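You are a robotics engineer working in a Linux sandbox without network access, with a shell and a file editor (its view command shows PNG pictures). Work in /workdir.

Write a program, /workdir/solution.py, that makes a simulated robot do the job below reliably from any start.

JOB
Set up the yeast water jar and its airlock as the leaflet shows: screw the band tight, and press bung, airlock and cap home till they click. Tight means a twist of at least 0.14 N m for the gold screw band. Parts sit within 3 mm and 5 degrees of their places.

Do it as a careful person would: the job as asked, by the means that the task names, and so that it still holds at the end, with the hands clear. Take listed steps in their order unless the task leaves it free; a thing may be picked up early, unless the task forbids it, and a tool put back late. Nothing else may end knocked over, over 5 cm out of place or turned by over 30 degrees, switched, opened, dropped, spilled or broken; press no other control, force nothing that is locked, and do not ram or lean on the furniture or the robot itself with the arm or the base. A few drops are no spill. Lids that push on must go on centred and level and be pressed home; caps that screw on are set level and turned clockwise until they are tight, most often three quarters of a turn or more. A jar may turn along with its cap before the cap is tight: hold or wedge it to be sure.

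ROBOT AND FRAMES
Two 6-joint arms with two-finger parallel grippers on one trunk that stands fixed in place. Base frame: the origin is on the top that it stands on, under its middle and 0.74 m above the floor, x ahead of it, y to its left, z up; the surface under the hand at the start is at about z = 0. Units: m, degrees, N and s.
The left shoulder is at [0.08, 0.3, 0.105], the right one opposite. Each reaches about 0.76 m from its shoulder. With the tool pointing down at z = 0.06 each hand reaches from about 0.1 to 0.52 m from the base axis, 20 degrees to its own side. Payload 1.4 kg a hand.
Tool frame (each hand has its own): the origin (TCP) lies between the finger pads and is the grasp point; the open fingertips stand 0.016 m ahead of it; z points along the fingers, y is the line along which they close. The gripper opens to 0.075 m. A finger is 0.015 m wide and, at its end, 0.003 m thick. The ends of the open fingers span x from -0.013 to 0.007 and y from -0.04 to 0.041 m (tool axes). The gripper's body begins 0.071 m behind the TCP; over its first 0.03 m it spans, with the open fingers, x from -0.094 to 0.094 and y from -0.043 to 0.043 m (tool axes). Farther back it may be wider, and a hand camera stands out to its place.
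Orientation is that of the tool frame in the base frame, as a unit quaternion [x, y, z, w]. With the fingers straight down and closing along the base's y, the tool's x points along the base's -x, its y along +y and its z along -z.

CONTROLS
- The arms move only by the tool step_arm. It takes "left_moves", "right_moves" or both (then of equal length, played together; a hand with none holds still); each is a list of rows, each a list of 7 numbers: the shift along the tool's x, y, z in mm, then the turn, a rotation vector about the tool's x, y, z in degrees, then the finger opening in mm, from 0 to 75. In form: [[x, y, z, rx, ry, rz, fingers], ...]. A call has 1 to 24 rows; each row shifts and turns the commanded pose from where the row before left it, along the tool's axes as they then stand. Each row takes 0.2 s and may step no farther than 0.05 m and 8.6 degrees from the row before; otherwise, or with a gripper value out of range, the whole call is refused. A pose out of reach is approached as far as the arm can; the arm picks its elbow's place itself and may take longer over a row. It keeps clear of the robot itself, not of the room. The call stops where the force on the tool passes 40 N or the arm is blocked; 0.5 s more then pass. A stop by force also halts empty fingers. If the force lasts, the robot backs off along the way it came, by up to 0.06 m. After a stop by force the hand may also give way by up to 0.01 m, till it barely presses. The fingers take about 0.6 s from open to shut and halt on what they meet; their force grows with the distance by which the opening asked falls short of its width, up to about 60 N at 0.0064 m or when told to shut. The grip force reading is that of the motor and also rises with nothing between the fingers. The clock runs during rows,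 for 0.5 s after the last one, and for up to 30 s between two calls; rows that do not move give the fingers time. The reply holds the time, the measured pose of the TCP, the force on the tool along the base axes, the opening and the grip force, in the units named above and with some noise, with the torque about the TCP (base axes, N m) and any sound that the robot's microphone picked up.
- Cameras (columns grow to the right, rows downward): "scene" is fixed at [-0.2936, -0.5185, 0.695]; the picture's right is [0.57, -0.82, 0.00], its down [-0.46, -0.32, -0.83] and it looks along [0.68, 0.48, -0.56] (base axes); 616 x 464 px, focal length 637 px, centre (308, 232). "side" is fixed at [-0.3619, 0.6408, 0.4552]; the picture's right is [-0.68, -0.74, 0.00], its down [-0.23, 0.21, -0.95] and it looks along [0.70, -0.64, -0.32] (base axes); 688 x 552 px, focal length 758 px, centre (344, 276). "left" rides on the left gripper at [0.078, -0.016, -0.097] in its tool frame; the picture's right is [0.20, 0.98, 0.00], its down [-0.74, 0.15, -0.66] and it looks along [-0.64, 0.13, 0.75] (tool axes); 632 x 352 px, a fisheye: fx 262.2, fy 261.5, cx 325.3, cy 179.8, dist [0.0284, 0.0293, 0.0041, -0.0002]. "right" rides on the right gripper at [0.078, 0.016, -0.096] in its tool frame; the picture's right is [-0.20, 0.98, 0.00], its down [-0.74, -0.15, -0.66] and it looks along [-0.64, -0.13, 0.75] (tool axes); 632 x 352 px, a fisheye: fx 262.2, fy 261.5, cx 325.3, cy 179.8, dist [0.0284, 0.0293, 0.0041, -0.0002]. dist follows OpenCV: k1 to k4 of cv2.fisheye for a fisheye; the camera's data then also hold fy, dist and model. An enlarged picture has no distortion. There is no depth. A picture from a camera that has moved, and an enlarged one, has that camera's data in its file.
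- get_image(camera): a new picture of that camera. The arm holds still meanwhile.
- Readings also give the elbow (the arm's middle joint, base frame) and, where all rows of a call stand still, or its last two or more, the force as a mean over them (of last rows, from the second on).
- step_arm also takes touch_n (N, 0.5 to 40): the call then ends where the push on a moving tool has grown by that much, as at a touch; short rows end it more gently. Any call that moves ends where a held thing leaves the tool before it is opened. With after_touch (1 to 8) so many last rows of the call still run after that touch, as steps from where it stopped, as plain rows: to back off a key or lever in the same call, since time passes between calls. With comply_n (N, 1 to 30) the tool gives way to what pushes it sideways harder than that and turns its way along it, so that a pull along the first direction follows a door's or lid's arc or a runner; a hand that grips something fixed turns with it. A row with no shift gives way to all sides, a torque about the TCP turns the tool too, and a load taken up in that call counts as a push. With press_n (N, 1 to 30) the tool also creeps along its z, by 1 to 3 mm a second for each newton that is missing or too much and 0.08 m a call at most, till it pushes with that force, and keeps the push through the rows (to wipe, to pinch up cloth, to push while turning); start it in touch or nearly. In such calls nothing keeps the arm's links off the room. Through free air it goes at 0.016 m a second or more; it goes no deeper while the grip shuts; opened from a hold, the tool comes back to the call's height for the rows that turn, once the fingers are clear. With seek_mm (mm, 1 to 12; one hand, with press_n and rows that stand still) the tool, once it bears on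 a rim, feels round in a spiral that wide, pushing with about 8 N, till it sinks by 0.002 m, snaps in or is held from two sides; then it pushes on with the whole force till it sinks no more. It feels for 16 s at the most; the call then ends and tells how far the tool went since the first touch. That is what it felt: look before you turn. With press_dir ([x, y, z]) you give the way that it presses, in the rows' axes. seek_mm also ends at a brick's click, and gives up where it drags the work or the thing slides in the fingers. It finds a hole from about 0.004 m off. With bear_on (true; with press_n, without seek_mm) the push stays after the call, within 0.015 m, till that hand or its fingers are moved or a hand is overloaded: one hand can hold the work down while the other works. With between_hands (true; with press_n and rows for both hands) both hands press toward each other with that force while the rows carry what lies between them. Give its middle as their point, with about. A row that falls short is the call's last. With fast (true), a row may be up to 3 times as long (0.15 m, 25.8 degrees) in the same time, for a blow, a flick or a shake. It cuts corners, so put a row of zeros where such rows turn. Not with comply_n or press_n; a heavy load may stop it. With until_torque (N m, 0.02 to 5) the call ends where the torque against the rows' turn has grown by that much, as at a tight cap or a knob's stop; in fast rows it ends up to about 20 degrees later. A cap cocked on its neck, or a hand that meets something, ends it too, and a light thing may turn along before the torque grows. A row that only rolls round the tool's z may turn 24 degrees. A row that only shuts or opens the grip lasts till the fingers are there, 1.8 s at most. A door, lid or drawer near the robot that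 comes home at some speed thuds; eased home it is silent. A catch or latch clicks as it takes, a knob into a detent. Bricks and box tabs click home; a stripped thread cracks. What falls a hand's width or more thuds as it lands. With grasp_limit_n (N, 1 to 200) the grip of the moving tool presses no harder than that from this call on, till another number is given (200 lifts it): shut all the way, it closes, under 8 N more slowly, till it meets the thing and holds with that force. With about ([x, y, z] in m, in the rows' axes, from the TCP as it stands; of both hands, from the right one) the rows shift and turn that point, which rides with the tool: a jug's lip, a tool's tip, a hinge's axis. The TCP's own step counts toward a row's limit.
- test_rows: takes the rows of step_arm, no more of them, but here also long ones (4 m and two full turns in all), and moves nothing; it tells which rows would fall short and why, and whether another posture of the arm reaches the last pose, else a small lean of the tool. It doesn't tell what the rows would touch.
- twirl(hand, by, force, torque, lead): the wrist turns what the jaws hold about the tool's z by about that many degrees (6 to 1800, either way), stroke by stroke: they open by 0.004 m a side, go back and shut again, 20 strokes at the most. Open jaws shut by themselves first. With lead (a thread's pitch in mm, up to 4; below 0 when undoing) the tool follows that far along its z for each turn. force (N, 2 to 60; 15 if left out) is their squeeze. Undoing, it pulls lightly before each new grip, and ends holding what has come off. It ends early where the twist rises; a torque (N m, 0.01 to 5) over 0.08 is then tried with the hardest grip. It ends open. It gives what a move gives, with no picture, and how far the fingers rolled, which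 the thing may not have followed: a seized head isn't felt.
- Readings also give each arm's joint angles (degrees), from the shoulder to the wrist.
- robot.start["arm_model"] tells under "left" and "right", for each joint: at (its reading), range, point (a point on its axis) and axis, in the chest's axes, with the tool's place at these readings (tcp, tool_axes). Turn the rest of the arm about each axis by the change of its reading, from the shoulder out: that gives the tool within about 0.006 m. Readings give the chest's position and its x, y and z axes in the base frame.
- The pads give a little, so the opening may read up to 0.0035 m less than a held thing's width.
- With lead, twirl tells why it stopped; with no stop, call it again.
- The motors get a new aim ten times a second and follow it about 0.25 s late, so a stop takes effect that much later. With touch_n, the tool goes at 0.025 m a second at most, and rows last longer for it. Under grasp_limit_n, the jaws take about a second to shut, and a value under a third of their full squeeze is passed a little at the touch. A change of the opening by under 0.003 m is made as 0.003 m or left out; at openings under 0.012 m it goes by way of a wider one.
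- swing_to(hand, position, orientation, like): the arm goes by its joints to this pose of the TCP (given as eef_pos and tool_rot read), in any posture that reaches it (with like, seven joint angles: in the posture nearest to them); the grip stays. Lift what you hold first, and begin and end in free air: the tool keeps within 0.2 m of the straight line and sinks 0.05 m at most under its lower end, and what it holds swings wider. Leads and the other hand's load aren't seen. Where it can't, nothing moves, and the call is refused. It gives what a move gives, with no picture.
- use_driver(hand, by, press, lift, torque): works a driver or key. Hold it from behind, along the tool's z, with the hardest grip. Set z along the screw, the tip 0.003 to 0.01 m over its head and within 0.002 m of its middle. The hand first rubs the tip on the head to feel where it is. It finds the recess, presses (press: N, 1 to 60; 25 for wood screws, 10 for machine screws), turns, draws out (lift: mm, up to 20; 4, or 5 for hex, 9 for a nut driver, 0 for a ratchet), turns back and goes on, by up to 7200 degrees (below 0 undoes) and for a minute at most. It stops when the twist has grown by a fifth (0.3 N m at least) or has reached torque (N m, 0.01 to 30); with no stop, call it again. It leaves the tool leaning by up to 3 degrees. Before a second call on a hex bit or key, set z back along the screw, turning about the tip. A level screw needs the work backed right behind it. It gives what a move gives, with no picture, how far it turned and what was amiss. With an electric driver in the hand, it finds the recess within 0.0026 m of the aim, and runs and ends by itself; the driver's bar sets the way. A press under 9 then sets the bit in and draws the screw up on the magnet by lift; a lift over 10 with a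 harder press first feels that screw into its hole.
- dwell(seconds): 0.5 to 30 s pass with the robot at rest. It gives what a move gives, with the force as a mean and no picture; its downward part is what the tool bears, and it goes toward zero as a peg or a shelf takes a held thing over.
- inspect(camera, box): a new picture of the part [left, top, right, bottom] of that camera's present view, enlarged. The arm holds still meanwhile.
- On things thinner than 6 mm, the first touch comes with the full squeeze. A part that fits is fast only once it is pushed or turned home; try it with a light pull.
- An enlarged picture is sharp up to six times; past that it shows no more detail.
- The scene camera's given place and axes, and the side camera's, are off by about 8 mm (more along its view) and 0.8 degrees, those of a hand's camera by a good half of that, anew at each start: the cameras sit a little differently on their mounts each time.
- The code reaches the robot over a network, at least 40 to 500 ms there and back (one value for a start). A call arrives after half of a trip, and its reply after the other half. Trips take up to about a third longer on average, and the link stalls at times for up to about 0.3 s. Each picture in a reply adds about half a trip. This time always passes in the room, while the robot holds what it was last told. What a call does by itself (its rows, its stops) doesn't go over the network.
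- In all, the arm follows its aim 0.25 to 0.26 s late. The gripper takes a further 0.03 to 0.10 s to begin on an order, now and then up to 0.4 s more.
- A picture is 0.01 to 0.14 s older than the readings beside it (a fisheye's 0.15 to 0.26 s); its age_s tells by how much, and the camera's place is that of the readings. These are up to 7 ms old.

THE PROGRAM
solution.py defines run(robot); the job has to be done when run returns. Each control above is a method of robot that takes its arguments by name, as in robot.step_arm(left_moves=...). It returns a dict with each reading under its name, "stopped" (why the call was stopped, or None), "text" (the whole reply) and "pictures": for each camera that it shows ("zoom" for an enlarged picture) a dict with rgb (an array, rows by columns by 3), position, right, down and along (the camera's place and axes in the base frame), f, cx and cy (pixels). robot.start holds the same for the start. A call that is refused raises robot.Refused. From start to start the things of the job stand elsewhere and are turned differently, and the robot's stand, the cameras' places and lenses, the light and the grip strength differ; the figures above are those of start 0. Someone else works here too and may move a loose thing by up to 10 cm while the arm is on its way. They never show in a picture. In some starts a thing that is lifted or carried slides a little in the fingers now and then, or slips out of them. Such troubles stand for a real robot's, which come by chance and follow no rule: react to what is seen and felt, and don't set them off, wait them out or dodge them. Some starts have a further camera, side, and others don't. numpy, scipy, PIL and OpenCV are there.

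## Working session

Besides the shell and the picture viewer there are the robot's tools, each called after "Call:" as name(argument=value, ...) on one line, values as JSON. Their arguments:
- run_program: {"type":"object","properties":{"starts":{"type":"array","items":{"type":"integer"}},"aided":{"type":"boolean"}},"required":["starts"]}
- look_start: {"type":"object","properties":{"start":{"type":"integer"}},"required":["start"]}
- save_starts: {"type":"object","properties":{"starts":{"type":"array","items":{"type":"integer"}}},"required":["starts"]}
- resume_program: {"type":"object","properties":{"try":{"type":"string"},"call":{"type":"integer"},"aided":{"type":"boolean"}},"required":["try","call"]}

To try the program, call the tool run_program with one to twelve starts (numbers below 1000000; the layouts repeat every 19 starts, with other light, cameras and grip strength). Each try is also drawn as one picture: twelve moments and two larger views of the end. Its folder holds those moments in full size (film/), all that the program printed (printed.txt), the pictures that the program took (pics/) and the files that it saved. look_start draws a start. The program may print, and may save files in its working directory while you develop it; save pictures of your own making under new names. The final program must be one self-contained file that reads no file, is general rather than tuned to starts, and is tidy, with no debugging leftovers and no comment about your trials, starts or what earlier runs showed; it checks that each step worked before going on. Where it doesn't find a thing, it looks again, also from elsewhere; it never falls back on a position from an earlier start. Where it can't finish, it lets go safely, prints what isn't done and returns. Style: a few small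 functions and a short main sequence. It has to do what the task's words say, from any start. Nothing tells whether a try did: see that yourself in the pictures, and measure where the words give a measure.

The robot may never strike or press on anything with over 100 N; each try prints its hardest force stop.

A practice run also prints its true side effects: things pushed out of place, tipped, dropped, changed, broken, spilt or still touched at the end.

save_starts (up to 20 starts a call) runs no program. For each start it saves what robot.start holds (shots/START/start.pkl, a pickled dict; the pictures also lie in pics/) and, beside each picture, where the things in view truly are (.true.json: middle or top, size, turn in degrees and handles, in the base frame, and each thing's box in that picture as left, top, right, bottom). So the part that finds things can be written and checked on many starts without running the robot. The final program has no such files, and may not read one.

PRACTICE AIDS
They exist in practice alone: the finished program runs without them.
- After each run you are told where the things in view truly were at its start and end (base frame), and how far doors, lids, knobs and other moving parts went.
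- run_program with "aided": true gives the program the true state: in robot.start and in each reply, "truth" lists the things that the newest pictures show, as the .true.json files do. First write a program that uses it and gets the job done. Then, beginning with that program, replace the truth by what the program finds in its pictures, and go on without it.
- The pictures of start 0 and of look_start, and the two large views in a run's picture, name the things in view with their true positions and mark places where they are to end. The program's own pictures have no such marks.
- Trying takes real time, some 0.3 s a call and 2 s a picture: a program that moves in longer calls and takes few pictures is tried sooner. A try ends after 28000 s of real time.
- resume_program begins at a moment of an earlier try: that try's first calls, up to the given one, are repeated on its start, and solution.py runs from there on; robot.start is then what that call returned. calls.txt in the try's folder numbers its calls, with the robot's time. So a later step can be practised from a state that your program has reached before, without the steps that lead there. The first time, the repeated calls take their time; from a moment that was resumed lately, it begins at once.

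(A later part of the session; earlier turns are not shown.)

```bash
cd /workdir; cat build.sh; wc -l src/*; cat src/a_geom.py src/b_arm.py
```

```text
#!/bin/bash
cd /workdir/src; cat [a-z]_*.py > /workdir/dev/main.py
   86 src/a_geom.py
  257 src/b_arm.py
  224 src/c_see.py
  188 src/d_cell.py
  292 src/e_find.py
  257 src/f_pick.py
  197 src/g_place.py
  110 src/h_main.py
 1611 total
"""Sets up the yeast water jar and its airlock.

The hand cameras find the parts by colour and measure them by fitting outlines. The stand serves
as a gauge for the arms' reading errors. One arm carries a part while the other watches from the
side. Lengths are in metres and angles in radians, except in the tables of shapes (mm).
"""
from contextlib import suppress
from copy import copy

import cv2
import numpy as np
from scipy.optimize import least_squares
from scipy.spatial.transform import Rotation

MM, DEG = 0.001, np.pi / 180
BOARD_TOP = 12 * MM
UP = np.array([0.0, 0.0, 1.0])
inv, norm = np.linalg.inv, np.linalg.norm
random = np.random.default_rng(0)


class Trouble(Exception):
    """A step did not work out."""


class Blocked(Trouble):
    """An arm has no way to a place; it has not moved."""


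# ---------------------------------------------------------------- poses

def pose(R=np.eye(3), p=(0, 0, 0)):
    T = np.zeros(np.broadcast_shapes(np.shape(R)[:-2], np.shape(p)[:-1]) + (4, 4))
    T[..., :3, :3], T[..., :3, 3], T[..., 3, 3] = R, p, 1
    return T


def turn(axis, angle):
    R, i, j = np.zeros(np.shape(angle) + (3, 3)), (axis + 1) % 3, (axis + 2) % 3
    R[..., axis, axis], R[..., i, i], R[..., j, j] = 1, np.cos(angle), np.cos(angle)
    R[..., j, i], R[..., i, j] = np.sin(angle), -np.sin(angle)
    return R


def aimed(heading, tilt):
    """Tool axes that point down, tilted toward the heading, with the jaws closing level."""
    return turn(2, heading) @ turn(1, np.pi - np.asarray(tilt))


def apply(T, points):
    return points @ T[..., :3, :3].swapaxes(-1, -2) + (T[:3, 3] if T.ndim == 2 else T[..., None, :3, 3])


def shifted(T, shift):
    return pose(T[..., :3, :3], T[..., :3, 3] + shift)


def twist(x):
    return pose(Rotation.from_rotvec(x[3:]).as_matrix(), x[:3])


def untwist(T):
    return np.concatenate([T[..., :3, 3], Rotation.from_matrix(T[..., :3, :3]).as_rotvec()], -1)


def unit(v):
    return v / np.maximum(norm(v, axis=-1, keepdims=True), 1e-12)


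def heading(v):
    return np.arctan2(v[..., 1], v[..., 0])


def wrap(angle, period=2 * np.pi):
    return (angle + period / 2) % period - period / 2


def grid(*axes):
    return np.stack(np.meshgrid(*axes, indexing='ij'), -1).reshape(-1, len(axes))


def spread(mm, degrees):
    """Standard deviations of a pose: three shifts and three turns."""
    return np.r_[np.ones(3) * mm * MM, np.ones(3) * degrees * DEG]


# ---------------------------------------------------------------- the arm

LINKS = np.array([[0, 0, 0], [20, 0, 0], [0, 0, 264], [-60, 0, 245], [0, 0, 74], [0, 0, 0], [44, 0, 166.3]]) * MM
AXES = [2, 1, 1, 1, 0, 2]
LIMITS = np.array([[-140, -88, 2, -88, -88, -118], [140, 118, 175, 88, 88, 118]]) * DEG
STIFFNESS = np.array([80, 80, 80, 10, 10, 10])
FRICTION = np.array([0.5, 1.0, 1.0, 1.0, 0.8, 0.75]) * DEG     # how far a moving joint trails its aim
KICK = np.array([0.9, 1.8, 1.5, 1.5, 1.3, 1.2]) * DEG          # the one-row pulse that just frees it
BACKLASH = np.array([0.15, 0.05, 0.03, 0.03, 0.08, 0.08]) * DEG
SAG = np.array([0, 0.05, 0.1, 0.2, 0.7, 0.6]) * DEG            # unread bend per N m
MASSES = [(1, 1.2, [0, 0, 0.13]), (2, 1.0, [-0.03, 0, 0.12]), (3, 0.75, [0, 0, 0.054]), (5, 0.7, [0.014, 0, 0.076])]
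# What calibration finds: the base's pose, the joints' zeros, their sag and the camera's mount.
ERROR_SPREAD = np.r_[spread(6, 1), np.full(6, 2 * DEG), 0.6 * SAG + 1e-6, spread(4, 0.5)]


def chain(q, base):
    """The frames of the six joints and of the tool."""
    frames = [base]
    for i in range(6):
        frames.append(frames[-1] @ pose(turn(AXES[i], q[..., i]), LINKS[i]))
    return frames[1:] + [frames[-1] @ pose(p=LINKS[6])]


def solve_joints(T, base):
    T = inv(base) @ T
    wrist = T[..., :3, 3] - T[..., :3, :3] @ LINKS[6]
    R = turn(2, -heading(wrist)) @ T[..., :3, :3]
    pitch = wrap(np.arctan2(R[..., 0, 2], R[..., 2, 2]) - 2.4) + 2.4
    r = norm(wrist[..., :2], axis=-1) - LINKS[1, 0] - LINKS[4, 2] * np.sin(pitch)
    z = wrist[..., 2] - LINKS[4, 2] * np.cos(pitch)
    upper, fore = norm(LINKS[2]), norm(LINKS[3])
    bend = np.arccos(np.clip((r * r + z * z - upper ** 2 - fore ** 2) / (2 * upper * fore), -1, 1))
    shoulder = np.arctan2(r, z) - np.arctan2(fore * np.sin(bend), upper + fore * np.cos(bend))
    elbow = np.where(bend > 0.2, bend - np.arctan2(LINKS[3, 0], LINKS[3, 2]), -1)
    return np.stack([heading(wrist), shoulder, elbow, pitch - shoulder - elbow,
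                     -np.arcsin(R[..., 1, 2].clip(-1, 1)), np.arctan2(R[..., 1, 0], R[..., 1, 1])], -1)


def room(q):
    """How far the joints are from their limits."""
    return np.minimum(q - LIMITS[0], LIMITS[1] - q).min(-1)


def jacobian(frames, point):
    axes = np.stack([F[..., :3, a] for F, a in zip(frames, AXES)], -2)
    arms = np.stack([point - F[..., :3, 3] for F in frames[:6]], -2)
    return np.concatenate([np.cross(axes, arms), axes], -1).swapaxes(-1, -2)


def weight_torques(q, base):
    frames = chain(q, base)
    return sum(-9.81 * kg * (np.arange(6) <= link) * jacobian(frames, (frames[link] @ [*at, 1])[..., :3])[..., 2, :]
               for link, kg, at in MASSES)


class Arm:
    """One arm. Joint angles are as the motors read them; poses are where the tool truly is."""

    def __init__(self, robot, side):
        self.robot, self.side, self.sign = robot, side, 1 if side == 'left' else -1
        self.mirror = np.where([1, 0, 0, 0, 1, 1], -self.sign, 1)
        self.base = pose(p=[0.06, 0.3 * self.sign, 0.105])
        self.errors, self.slack, self.q = np.zeros(24), np.zeros(6), None
        self.kick, self.trail = np.array([KICK, KICK]), np.array([FRICTION, FRICTION])
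        self.held, self.grip, self.opening, self.wood = None, None, 75 * MM, None
        self.snapped = self.at_part = False
        self.read(robot.start)
        self.aim = self.q.copy()
        self.lens = robot.start['pictures'][side]
        self.mount = inv(chain(self.q, self.base)[6]) @ camera_pose(self.lens)

    def read(self, reply):
        """Takes the readings; the joint angles are refined with the finer reading of the TCP."""
        get = lambda name: np.array(reply[f'{self.side}_{name}'], float)
        q = (np.delete(get('joint angles'), 2) - [0, 0, 0, 0, 90, 0]) * DEG * self.mirror
        frames = chain(q, self.base)
        J = jacobian(frames, frames[6][:3, 3])[:3]
        self.moved_to(q + J.T @ np.linalg.solve(J @ J.T + 0.02 * np.eye(3), get('eef_pos') - frames[6][:3, 3]))
        self.gap, self.force, self.torque, self.reply = float(get('finger_gap')), get('contact_force'), get('wrist_torque'), reply
        self.snapped |= any(line.startswith('heard') and ('snap' in line or 'click' in line) for line in reply['text'].splitlines())

    def moved_to(self, q):
        if self.q is not None:
            self.slack = np.clip(self.slack + q - self.q, -BACKLASH, BACKLASH)
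        self.q = q

    def bend(self, q, errors):
        return errors[6:12] + (SAG + errors[12:18]) * weight_torques(q, self.base)

    def frames(self, q=None, errors=None, slack=None):
        q, errors = self.q if q is None else q, self.errors if errors is None else errors
        slack = self.slack if slack is None else slack
        return chain(q - slack + self.bend(q, errors), self.base @ twist(errors[:6]))

    def tool(self, q=None):
        return self.frames(q)[6]

    def eye(self, errors=None):
        """The camera's pose in the tool frame."""
        return self.mount @ twist((self.errors if errors is None else errors)[18:])

    def joints(self, T):
        q = solve_joints(T, self.base @ twist(self.errors[:6]))
        return q + self.slack - self.bend(q - self.errors[6:12], self.errors)

    def yielding(self, q, force, point):
        """How far past q to aim, so that the tool exerts this force at the point (tool frame)."""
        frames = self.frames(q)
        return np.asarray(force) @ jacobian(frames, (frames[6] @ [*point, 1])[..., :3])[..., :3, :] / STIFFNESS

    def overreach(self, q, aim):
        return norm((self.tool(aim) - self.tool(q))[..., :3, 3], axis=-1)

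    def rows(self, start, aims):
        tools = chain(np.vstack([start, aims]), self.base)[6]
        return untwist(inv(tools[:-1]) @ tools[1:]) / spread(1, 1)

    def send(self, aims, **options):
        """Plays joint aims, one a row. Returns why it stopped, if it did."""
        aims = np.clip(aims, LIMITS[0] + 0.5 * DEG, LIMITS[1] - 0.5 * DEG)
        aims = np.vstack([self.glide(a, b) for a, b in zip([self.aim, *aims], aims)])
        for part in np.split(aims, range(24, len(aims), 24)):
            rows = np.c_[self.rows(self.aim, part), np.full(len(part), self.opening / MM)]
            reply = self.robot.step_arm(**{f'{self.side}_moves': rows.tolist()}, **options)
            self.read(reply)
            self.aim = part[-1]
            stop = reply['stopped'] or ('out of reach' if 'out of reach' in reply['text'] else None)
            if stop:
                self.aim = self.q.copy()
                return stop

    def glide(self, start, aim, pace=1.0):
        """Aims from the one to the other, easing in and out."""
        size = np.abs(self.rows(start, np.linspace(start, aim, 21)[1:]))
        count = 20 * max(norm(size[:, :3], axis=1).max() / 45, norm(size[:, 3:], axis=1).max() / 8) / pace
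        steps = np.ones(int(np.ceil(count)) + 1 if count > 1 else 1)
        steps[[0, -1]] = 0.5
        return list(start + (aim - start) * (np.cumsum(steps) / steps.sum())[:, None])

    def load(self, q):
        return self.yielding(q, UP * self.held.weight, apply(self.grip, self.held.middle)) if self.held else 0 * q

    def play(self, aims):
        """Like send, but a stop means trouble."""
        stop = self.send(aims)
        if stop:
            raise Trouble(f'the {self.side} arm stopped: {stop}')

    def lead(self, change):
        """How far to aim ahead of joints that are to move by this much."""
        return np.where(change > 0, self.trail[1], self.trail[0]) * np.clip(change / (0.5 * DEG), -1, 1)

    def go(self, q, pace=1.0):
        """Goes to q, aiming past it by what friction and load will take, and learns how much that is."""
        if room(q) < 0:
            raise Blocked(f'the {self.side} arm cannot reach that far')
        way, ahead = np.sign(q - self.q) * (np.abs(q - self.q) > 1.5 * DEG), self.lead(q - self.q)
        start = self.q + self.load(self.q) + ahead
        self.play([start] + self.glide(start, q + self.load(q) + ahead, pace))
        which = (way > 0).astype(int), np.arange(6)
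        self.trail[which] = np.clip(self.trail[which] + 0.2 * np.clip(way * (q - self.q), -DEG, DEG), 0, 3 * FRICTION)

    def withdraw(self, T):
        """Goes slowly to the pose; the wrist gives way where it meets its limits."""
        q = self.joints(T)
        self.go(np.r_[q[:3], np.clip(q, LIMITS[0] + 2 * DEG, LIMITS[1] - 2 * DEG)[3:]], 0.3)

    def relax(self):
        """Takes the strain off the joints. The aim is told outright if it can be, since rows drift from it."""
        aim = self.q + self.load(self.q)
        T, like = chain(aim, self.base)[6], np.insert(aim * self.mirror / DEG + [0, 0, 0, 0, 90, 0], 2, 0)
        try:
            self.read(self.robot.swing_to(hand=self.side, position=T[:3, 3].tolist(), like=like.tolist(),
                                          orientation=Rotation.from_matrix(T[:3, :3]).as_quat().tolist()))
            self.aim = aim
        except self.robot.Refused:
            self.play([aim])

    def nudge(self, step):
        """Moves the joints by small steps with one short pulse each, and learns the pulses' size."""
        way = np.sign(step) * (np.abs(step) > 0.04 * DEG)
        which, before, rest = ((way > 0).astype(int), np.arange(6)), self.q, self.q + step + self.load(self.q)
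        self.play([rest, rest + way * self.kick[which], rest])
        short = np.abs(way) * (np.abs(step) - way * (self.q - before))
        stuck = np.abs(way) * (way * (self.q - before) < 0.03 * DEG)
        self.kick[which] = np.clip(self.kick[which] + np.clip(0.5 * short, -0.3 * DEG, 0.2 * DEG) + 0.15 * DEG * stuck, KICK / 2, 1.7 * KICK)

    def correction(self, goal, frame):
        """The joint steps that bring a frame on the tool to the goal, sparing the big joints if it can,
        and the shift that each step gives."""
        frames = self.frames()
        now, weight = frames[6] @ frame, np.r_[1, 1, 1, 0.025, 0.025, 0.025]
        error = weight * np.r_[goal[:3, 3] - now[:3, 3], untwist(goal @ inv(now))[3:]]
        for used in ([0, 1, 0, 1, 1, 1], 1):
            J = weight[:, None] * jacobian(frames, now[:3, 3]) * used
            step = np.linalg.solve(J.T @ J + 1e-5 * np.eye(6), J.T @ error)
            if norm(J @ step - error) < 0.6 * MM:
                break
        return step, J

    def settle(self, goal, frame, within, above=0, tries=10):
        """Brings a frame on the tool this near to the goal, or to where it need only sink from about that far above.
        Returns how far off it was."""
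        misses = []
        for _ in range(tries):
            step, J = self.correction(goal, frame)
            step[1] += above / J[2, 1]
            step[1] *= abs(J[2, 1] * step[1]) > 0.45 * above
            misses.append(norm(J @ step))
            if misses[-1] < within:
                break
            if np.abs(step).max() > 1.5 * DEG:
                self.go(self.q + step, 0.2)
            else:
                self.nudge(step)
        return misses[0]

    def sink(self, goal, frame):
        """Lowers a frame on the tool to the goal's height by the shoulder alone, pushing only lightly on what it meets."""
        place = lambda: (self.tool() @ frame)[:3, 3]
        swing = lambda: (goal[2, 3] - place()[2]) / jacobian(self.frames(), place())[2, 1]
        start, lead, most = self.q + self.load(self.q), 0.4 * DEG, swing() + 1.6 * DEG
        while swing() > 0 and lead < most:
            lead += np.clip(0.6 * swing(), 0.2 * DEG, 0.8 * DEG)
            self.play([start + lead * (np.arange(6) == 1)])

    def jaws(self, opening, force=200):
        self.opening = min(opening, 75 * MM)
        self.send([self.aim], grasp_limit_n=force)

    def look(self, point=None, size=None):
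        """A picture from the hand camera; with a point, enlarged to a field of that size around it."""
        self.relax()
        if point is None:
            picture = self.robot.get_image(camera=self.side)['pictures'][self.side]
        else:
            whole = View(self.lens, self.tool() @ self.eye())
            half = max(53, whole.f[0] * size / norm(point - whole.pose[:3, 3]) / 2)
            middle = np.clip(whole.project(point), 30, whole.size - 30)
            box = np.r_[np.maximum(middle - half, 0), np.minimum(middle + half, whole.size)]
            picture = self.robot.inspect(camera=self.side, box=box.astype(int).tolist())['pictures']['zoom']
        self.moved_to(solve_joints(camera_pose(picture) @ inv(self.mount), self.base))
        return View(picture, self.tool() @ self.eye(), self)


def hand_distance(points, gap):
    """Roughly how far points in the tool frame lie outside the gripper."""
    x, y, z = points[..., 0] / MM, np.abs(points[..., 1]) / MM, points[..., 2] / MM
    half = gap / 2 / MM
    outer = half + np.maximum(3 + 0.15 * (16 - z), 6 - 0.32 * z)
    slope = np.minimum(0.77 * (-4 - x) - 0.63 * (16 - z), z + 40 + 0.3 * np.minimum(-50 - x, 50))
    pieces = [(x - 7, slope, -94 - x, z - 16, -62 - z, half - y, y - outer),
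              (x - 7, -94 - x, z + 58, -88 - z, y - 45),
              (np.hypot(x + 44, y) - 30, z + 80, -200 - z)]
    return MM * np.min([np.max(np.broadcast_arrays(*piece), 0) for piece in pieces], 0)
```

```bash
cd /workdir; cat src/c_see.py
```

```text
# ---------------------------------------------------------------- outlines in pictures

def camera_pose(picture):
    axes = np.array([picture['right'], picture['down'], picture['along']]).T
    return pose(Rotation.from_matrix(axes).as_matrix(), picture['position'])


class View:
    """A picture with its camera's pose, and the hand that took it."""

    def __init__(self, picture, T, arm=None):
        self.rgb, self.pose, self.arm = picture['rgb'], T, arm
        self.f = np.array([picture['f'], picture.get('fy', picture['f'])])
        self.centre, self.size = np.array([picture['cx'], picture['cy']]), np.array(self.rgb.shape[1::-1])
        self.fisheye = [*picture['dist'][::-1], 1] if picture.get('model') == 'fisheye' else None
        if arm:
            self.q, self.slack, self.gap = arm.q.copy(), arm.slack.copy(), arm.gap
            self.smooth, self.blurred = cv2.GaussianBlur(self.rgb.astype(np.float32) / 255, (0, 0), 0.8), {}

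    def project(self, points):
        local = (points - self.pose[:3, 3]) @ self.pose[:3, :3]
        if self.fisheye is None:
            return self.centre + self.f * local[..., :2] / np.maximum(local[..., 2:], 1e-3)
        angle = np.arctan2(norm(local[..., :2], axis=-1, keepdims=True), local[..., 2:])
        return self.centre + self.f * unit(local[..., :2]) * angle * np.polyval(self.fisheye, angle ** 2)

    def covers(self, pixels):
        inside = ((pixels > 4) & (pixels < self.size - 4)).all(-1)
        return inside if self.fisheye is None else inside & (norm(pixels - self.centre, axis=-1) < 300)

    def sample(self, image, pixels):
        flat = (pixels - 0.5).astype(np.float32).reshape(-1, 1, 2)
        parts = [cv2.remap(image, flat[i:i + 30000], None, cv2.INTER_LINEAR, borderMode=cv2.BORDER_REPLICATE)
                 for i in range(0, len(flat), 30000)]
        return np.concatenate(parts).reshape(pixels.shape[:-1] + image.shape[2:])


class Thing:
    """A thing shaped by a closed profile of (radius, height, core) in mm: a square core, grown by the radius."""

    def __init__(self, name, profile, least=0.38, clear=False, faint=(), leans=(90,), long=1.0, weight=0.0):
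        self.name, self.clear, self.faint, self.weight = name, clear, faint, weight
        self.least = least                          # the share of its outline that must lie on edges
        self.leans = np.array(leans) * DEG          # the tilts at which it rests when it has fallen over
        self.profile = np.array([(*corner, 0)[:3] for corner in profile], float) * MM
        self.stretch = np.array([1, long])
        self.rounding, _, self.core = self.profile[(self.profile[:, 0] + self.profile[:, 2]).argmax()]
        self.radius, self.height = self.rounding + self.core, self.profile[:, 1].max()
        self.middle = UP * self.height / 2
        self.pose, self.squash = None, np.ones(3)

    def centre(self):
        return apply(self.pose, self.middle)

    def radial(self, points, core):
        d = np.abs(points[..., :2]) - np.asarray(core)[..., None] * self.stretch
        return norm(np.maximum(d, 0), axis=-1) + np.minimum(d.max(-1), 0)

    def distance(self, points):
        """Roughly how far points lie outside the thing's hull."""
        local = apply(inv(self.pose), points)
        return np.maximum(self.radial(local, self.core) - self.rounding, np.abs(local[..., 2] - self.middle[2]) - self.middle[2])

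    def contains(self, points):
        near = self.distance(points) < 0
        local = apply(inv(self.pose), points[near]) / self.squash
        inside = np.zeros(len(local), bool)
        for a, b in zip(self.profile, np.roll(self.profile, -1, 0)):
            if a[1] != b[1]:
                t = (local[:, 2] - a[1]) / (b[1] - a[1])
                inside ^= (t >= 0) & (t < 1) & (self.radial(local, a[2] + t * (b[2] - a[2])) < a[0] + t * (b[0] - a[0]) - 1e-4)
        near[near] = inside
        return near

    def outline(self, eye, step):
        """Points on the thing's edges and contours as seen from the eye, and their directions (own frame)."""
        points, directions, eye = [], [], eye / self.squash
        along = lambda length: (np.arange(int(length / step + 0.3)) + 0.5)[:, None] / max(int(length / step + 0.3), 1)
        for i, ((r, z, c), (r2, z2, c2)) in enumerate(zip(self.profile, np.roll(self.profile, -1, 0))):
            for quarter in range(4) if r + c > 0 else ():
                R = turn(2, quarter * np.pi / 2)
                corner, other = (np.r_[(R @ v)[:2] * self.stretch, 0] for v in ([1, 1, 0], [1, -1, 0]))
                if i not in self.faint:
                    angle = (quarter + along(r * np.pi / 2)[:, 0]) * np.pi / 2
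                    ring, side = turn(2, angle), along(c * norm(corner - other))
                    points += [c * corner + r * ring[:, :, 0] + z * UP, c * (other + side * (corner - other)) + r * R[:, 0] + z * UP]
                    directions += [ring[:, :, 1], 0 * side + R[:, 1]]
                if z != z2 and r2 + c2 > 0:
                    sight = eye - c * corner
                    graze = (r + (r2 - r) * (eye[2] - z) / (z2 - z)) / norm(sight[:2])
                    for out in turn(2, heading(sight) + np.array([-1, 1]) * np.arccos(np.clip(graze, -1, 1)))[:, :, 0]:
                        if abs(graze) < 1 and (out * corner >= 0).all() or r == r2 == 0:
                            a, b, t = c * corner + r * out + z * UP, c2 * corner + r2 * out + z2 * UP, along(abs(z2 - z))
                            points.append(a + t * (b - a))
                            directions.append(0 * t + unit(b - a))
        return np.vstack(points) * self.squash, np.vstack(directions) * self.squash


def unhidden(eye, points, things=(), hands=()):
    """Which points the eye sees past these things and grippers (pose, gap)."""
    reach = np.r_[np.arange(0.6, 20, 0.8), np.arange(20, 140, 3)][:, None] * MM
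    rays = points[:, None] + unit(eye - points)[:, None] * reach
    seen = np.ones(len(points), bool)
    for thing in things:
        if not thing.clear:
            seen &= ~thing.contains(rays).any(1)
    for T, gap in hands:
        rays = points[:, None] + (eye - points)[:, None] * np.r_[np.linspace(0, 0.1, 12), np.linspace(0.12, 0.9, 50)][:, None]
        seen &= hand_distance(apply(inv(T), rays), gap).min(1) > 1 * MM
    return seen


def visible_outline(view, thing, others=(), hands=(), spacing=7):
    eye = view.pose[:3, 3]
    points, directions = thing.outline(apply(inv(thing.pose), eye), spacing * norm(eye - thing.centre()) / view.f[0])
    keep = view.covers(view.project(apply(thing.pose, points)))
    own = (view.pose @ inv(view.arm.eye()), view.gap)
    keep[keep] = unhidden(eye, apply(thing.pose, points[keep]), {thing, *others}, [own, *hands])
    return points[keep], directions[keep]


def in_picture(view, T, points, directions):
    """The pixels of outline points, and the outline's normals there."""
    pixels = view.project(apply(T, points))
    along = unit(view.project(apply(T, points + 1e-4 * directions)) - pixels)
    return pixels, along[..., ::-1] * [-1, 1]


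def contrast(a, b):
    """The step between two colours, with a change of hue counting for more than one of shade."""
    step = (a - b) / ((a + b) / 2 + 0.16)
    shade = step.mean(-1)
    return np.sqrt(shade ** 2 + 4 * ((step - shade[..., None]) ** 2).sum(-1))


def nearest_edges(view, pixels, normals, reach):
    """How far along each normal the picture has an edge, and how clear that is."""
    s = np.arange(-reach - 1, reach + 1.01, 0.5)
    lines = pixels[:, None] + s[:, None] * normals[:, None]
    colours = sum(view.sample(view.smooth, lines + side * normals[:, None, ::-1] * [1, -1]) for side in (-2, 0, 2)) / 3
    strength = contrast(colours[:, 2:], colours[:, :-2])
    before, at, after, s = strength[:, :-2], strength[:, 1:-1], strength[:, 2:], s[2:-2]
    peak = np.where((at >= before) & (at > after) & (at > 0.006), at, 0)
    best = np.arange(len(pixels)), (peak / (peak + 0.03) * np.exp(-1.4 * (s / reach) ** 2)).argmax(1)
    offset = s[best[1]] + 0.25 * (before - after)[best] / np.minimum((before - 2 * at + after)[best], -1e-9)
    return np.where(peak[best] > 0, offset, 0), (peak[best] / (peak[best] + 0.02)) ** 2


def sensitivity(view, T, world, normals):
    """How the outline's pixels move along their normals with a twist of the frame T."""
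    pixels = view.project(world)
    pull = np.stack([((view.project(world + 1e-6 * axis) - pixels) * normals).sum(1) for axis in np.eye(3)], 1) / 1e-6
    return np.c_[pull @ T[:3, :3], np.cross(world - T[:3, 3], pull) @ T[:3, :3]]


def fit(views, things, free, others=(), hands=(), reaches=(10, 7, 5, 3, 2, 2)):
    """Lays the things' outlines on the pictures' edges by moving the things and views in free (item: spread).
    Returns the share of each thing's outline that lies on an edge."""
    items, first = list(free), [item.pose for item in free]
    prior = np.concatenate(list(free.values())) ** -2.0
    for count, reach in enumerate(reaches):
        if count % 3 == 0:
            outlines = [(view, thing, *visible_outline(view, thing, [*things, *others], hands)) for view in views for thing in things]
            outlines = [outline for outline in outlines if len(outline[2])]
            if not outlines:
                return np.zeros(len(things))
        rows = []
        for view, thing, points, directions in outlines:
            pixels, normals = in_picture(view, thing.pose, points, directions)
            J = [sensitivity(view, item.pose, apply(thing.pose, points), normals) * (1 if item is thing else -1)
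                 if item in (thing, view) else np.zeros((len(points), 6)) for item in items]
            rows.append((np.hstack(J), *nearest_edges(view, pixels, normals, reach), np.full(len(points), things.index(thing))))
        J, offset, clarity, owner = map(np.concatenate, zip(*rows))
        moved = np.concatenate([untwist(inv(T) @ item.pose) for T, item in zip(first, items)])
        step = np.zeros(len(prior))
        for scale in reach / np.array([1, 2, 4, 4, 5]):
            weight = clarity / (1 + ((J @ step - offset) / scale) ** 2) ** 2 / scale ** 2
            step = np.linalg.solve(J.T @ (J * weight[:, None]) + np.diag(prior), J.T @ (weight * offset) - prior * moved)
        for item, x in zip(items, step.reshape(-1, 6)):
            item.pose = item.pose @ twist(x)
    hit = (np.abs(J @ step - offset) < 0.8) & (clarity > 0.1)
    return np.array([hit[owner == k].sum() / max((owner == k).sum(), 10) for k in range(len(things))])


def edge_votes(view, thing, shifts, blur, others, hands):
    """How many points of the thing's outline meet an edge at each shift, and how many were tried."""
    points, directions = visible_outline(view, thing, others, hands, spacing=4 * blur)
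    pick = random.permutation(len(points))[:160]
    if not len(pick):
        return np.zeros(len(shifts)), 0
    if blur not in view.blurred:
        view.blurred[blur] = cv2.GaussianBlur(view.smooth, (0, 0), blur)
    pixels, normals = in_picture(view, shifted(thing.pose, shifts), points[pick], directions[pick])
    across, along = (contrast(*(view.sample(view.blurred[blur], pixels + side * blur * n) for side in (-1, 1))) ** 2
                     for n in (normals, normals[..., ::-1] * [1, -1]))
    return (np.maximum((across - along) / (across + along + 0.03 ** 2), 0) ** 2 * view.covers(pixels)).sum(1), len(pick)


def search(views, thing, poses, shifts, blur, others=(), hands=()):
    """Each pose at the shift where the thing's outline meets the most edges, best first."""
    found = []
    for thing.pose in poses:
        votes, count = map(sum, zip(*[edge_votes(view, thing, shifts, blur, others, hands) for view in views]))
        found.append((votes.max() / max(count, 20), shifted(thing.pose, shifts[votes.argmax()])))
    return [T for _, T in sorted(found, key=lambda entry: -entry[0])]


def locate(views, thing, poses, shifts, blur, freedom, others=(), hands=(), tries=4):
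    """Fits the thing from the likeliest poses and keeps the best fit. Returns the share of its outline on edges."""
    fits = []
    for thing.pose in search(views, thing, poses, shifts, blur, others, hands)[:tries]:
        reaches = np.r_[np.geomspace(4 * blur, 3, 7), 2, 2]
        fits.append((fit(views, [thing], {thing: freedom}, others, hands, reaches)[0], thing.pose))
    share, thing.pose = max(fits, key=lambda entry: entry[0])
    return share


def sideways(view, point, reach, step):
    """Shifts of a point across the line of sight."""
    ahead = unit(point - view.pose[:3, 3])
    across = unit(np.cross(ahead, UP))
    return grid(*[np.arange(-reach, reach + 1e-6, step)] * 2) @ [across, np.cross(ahead, across)]
```

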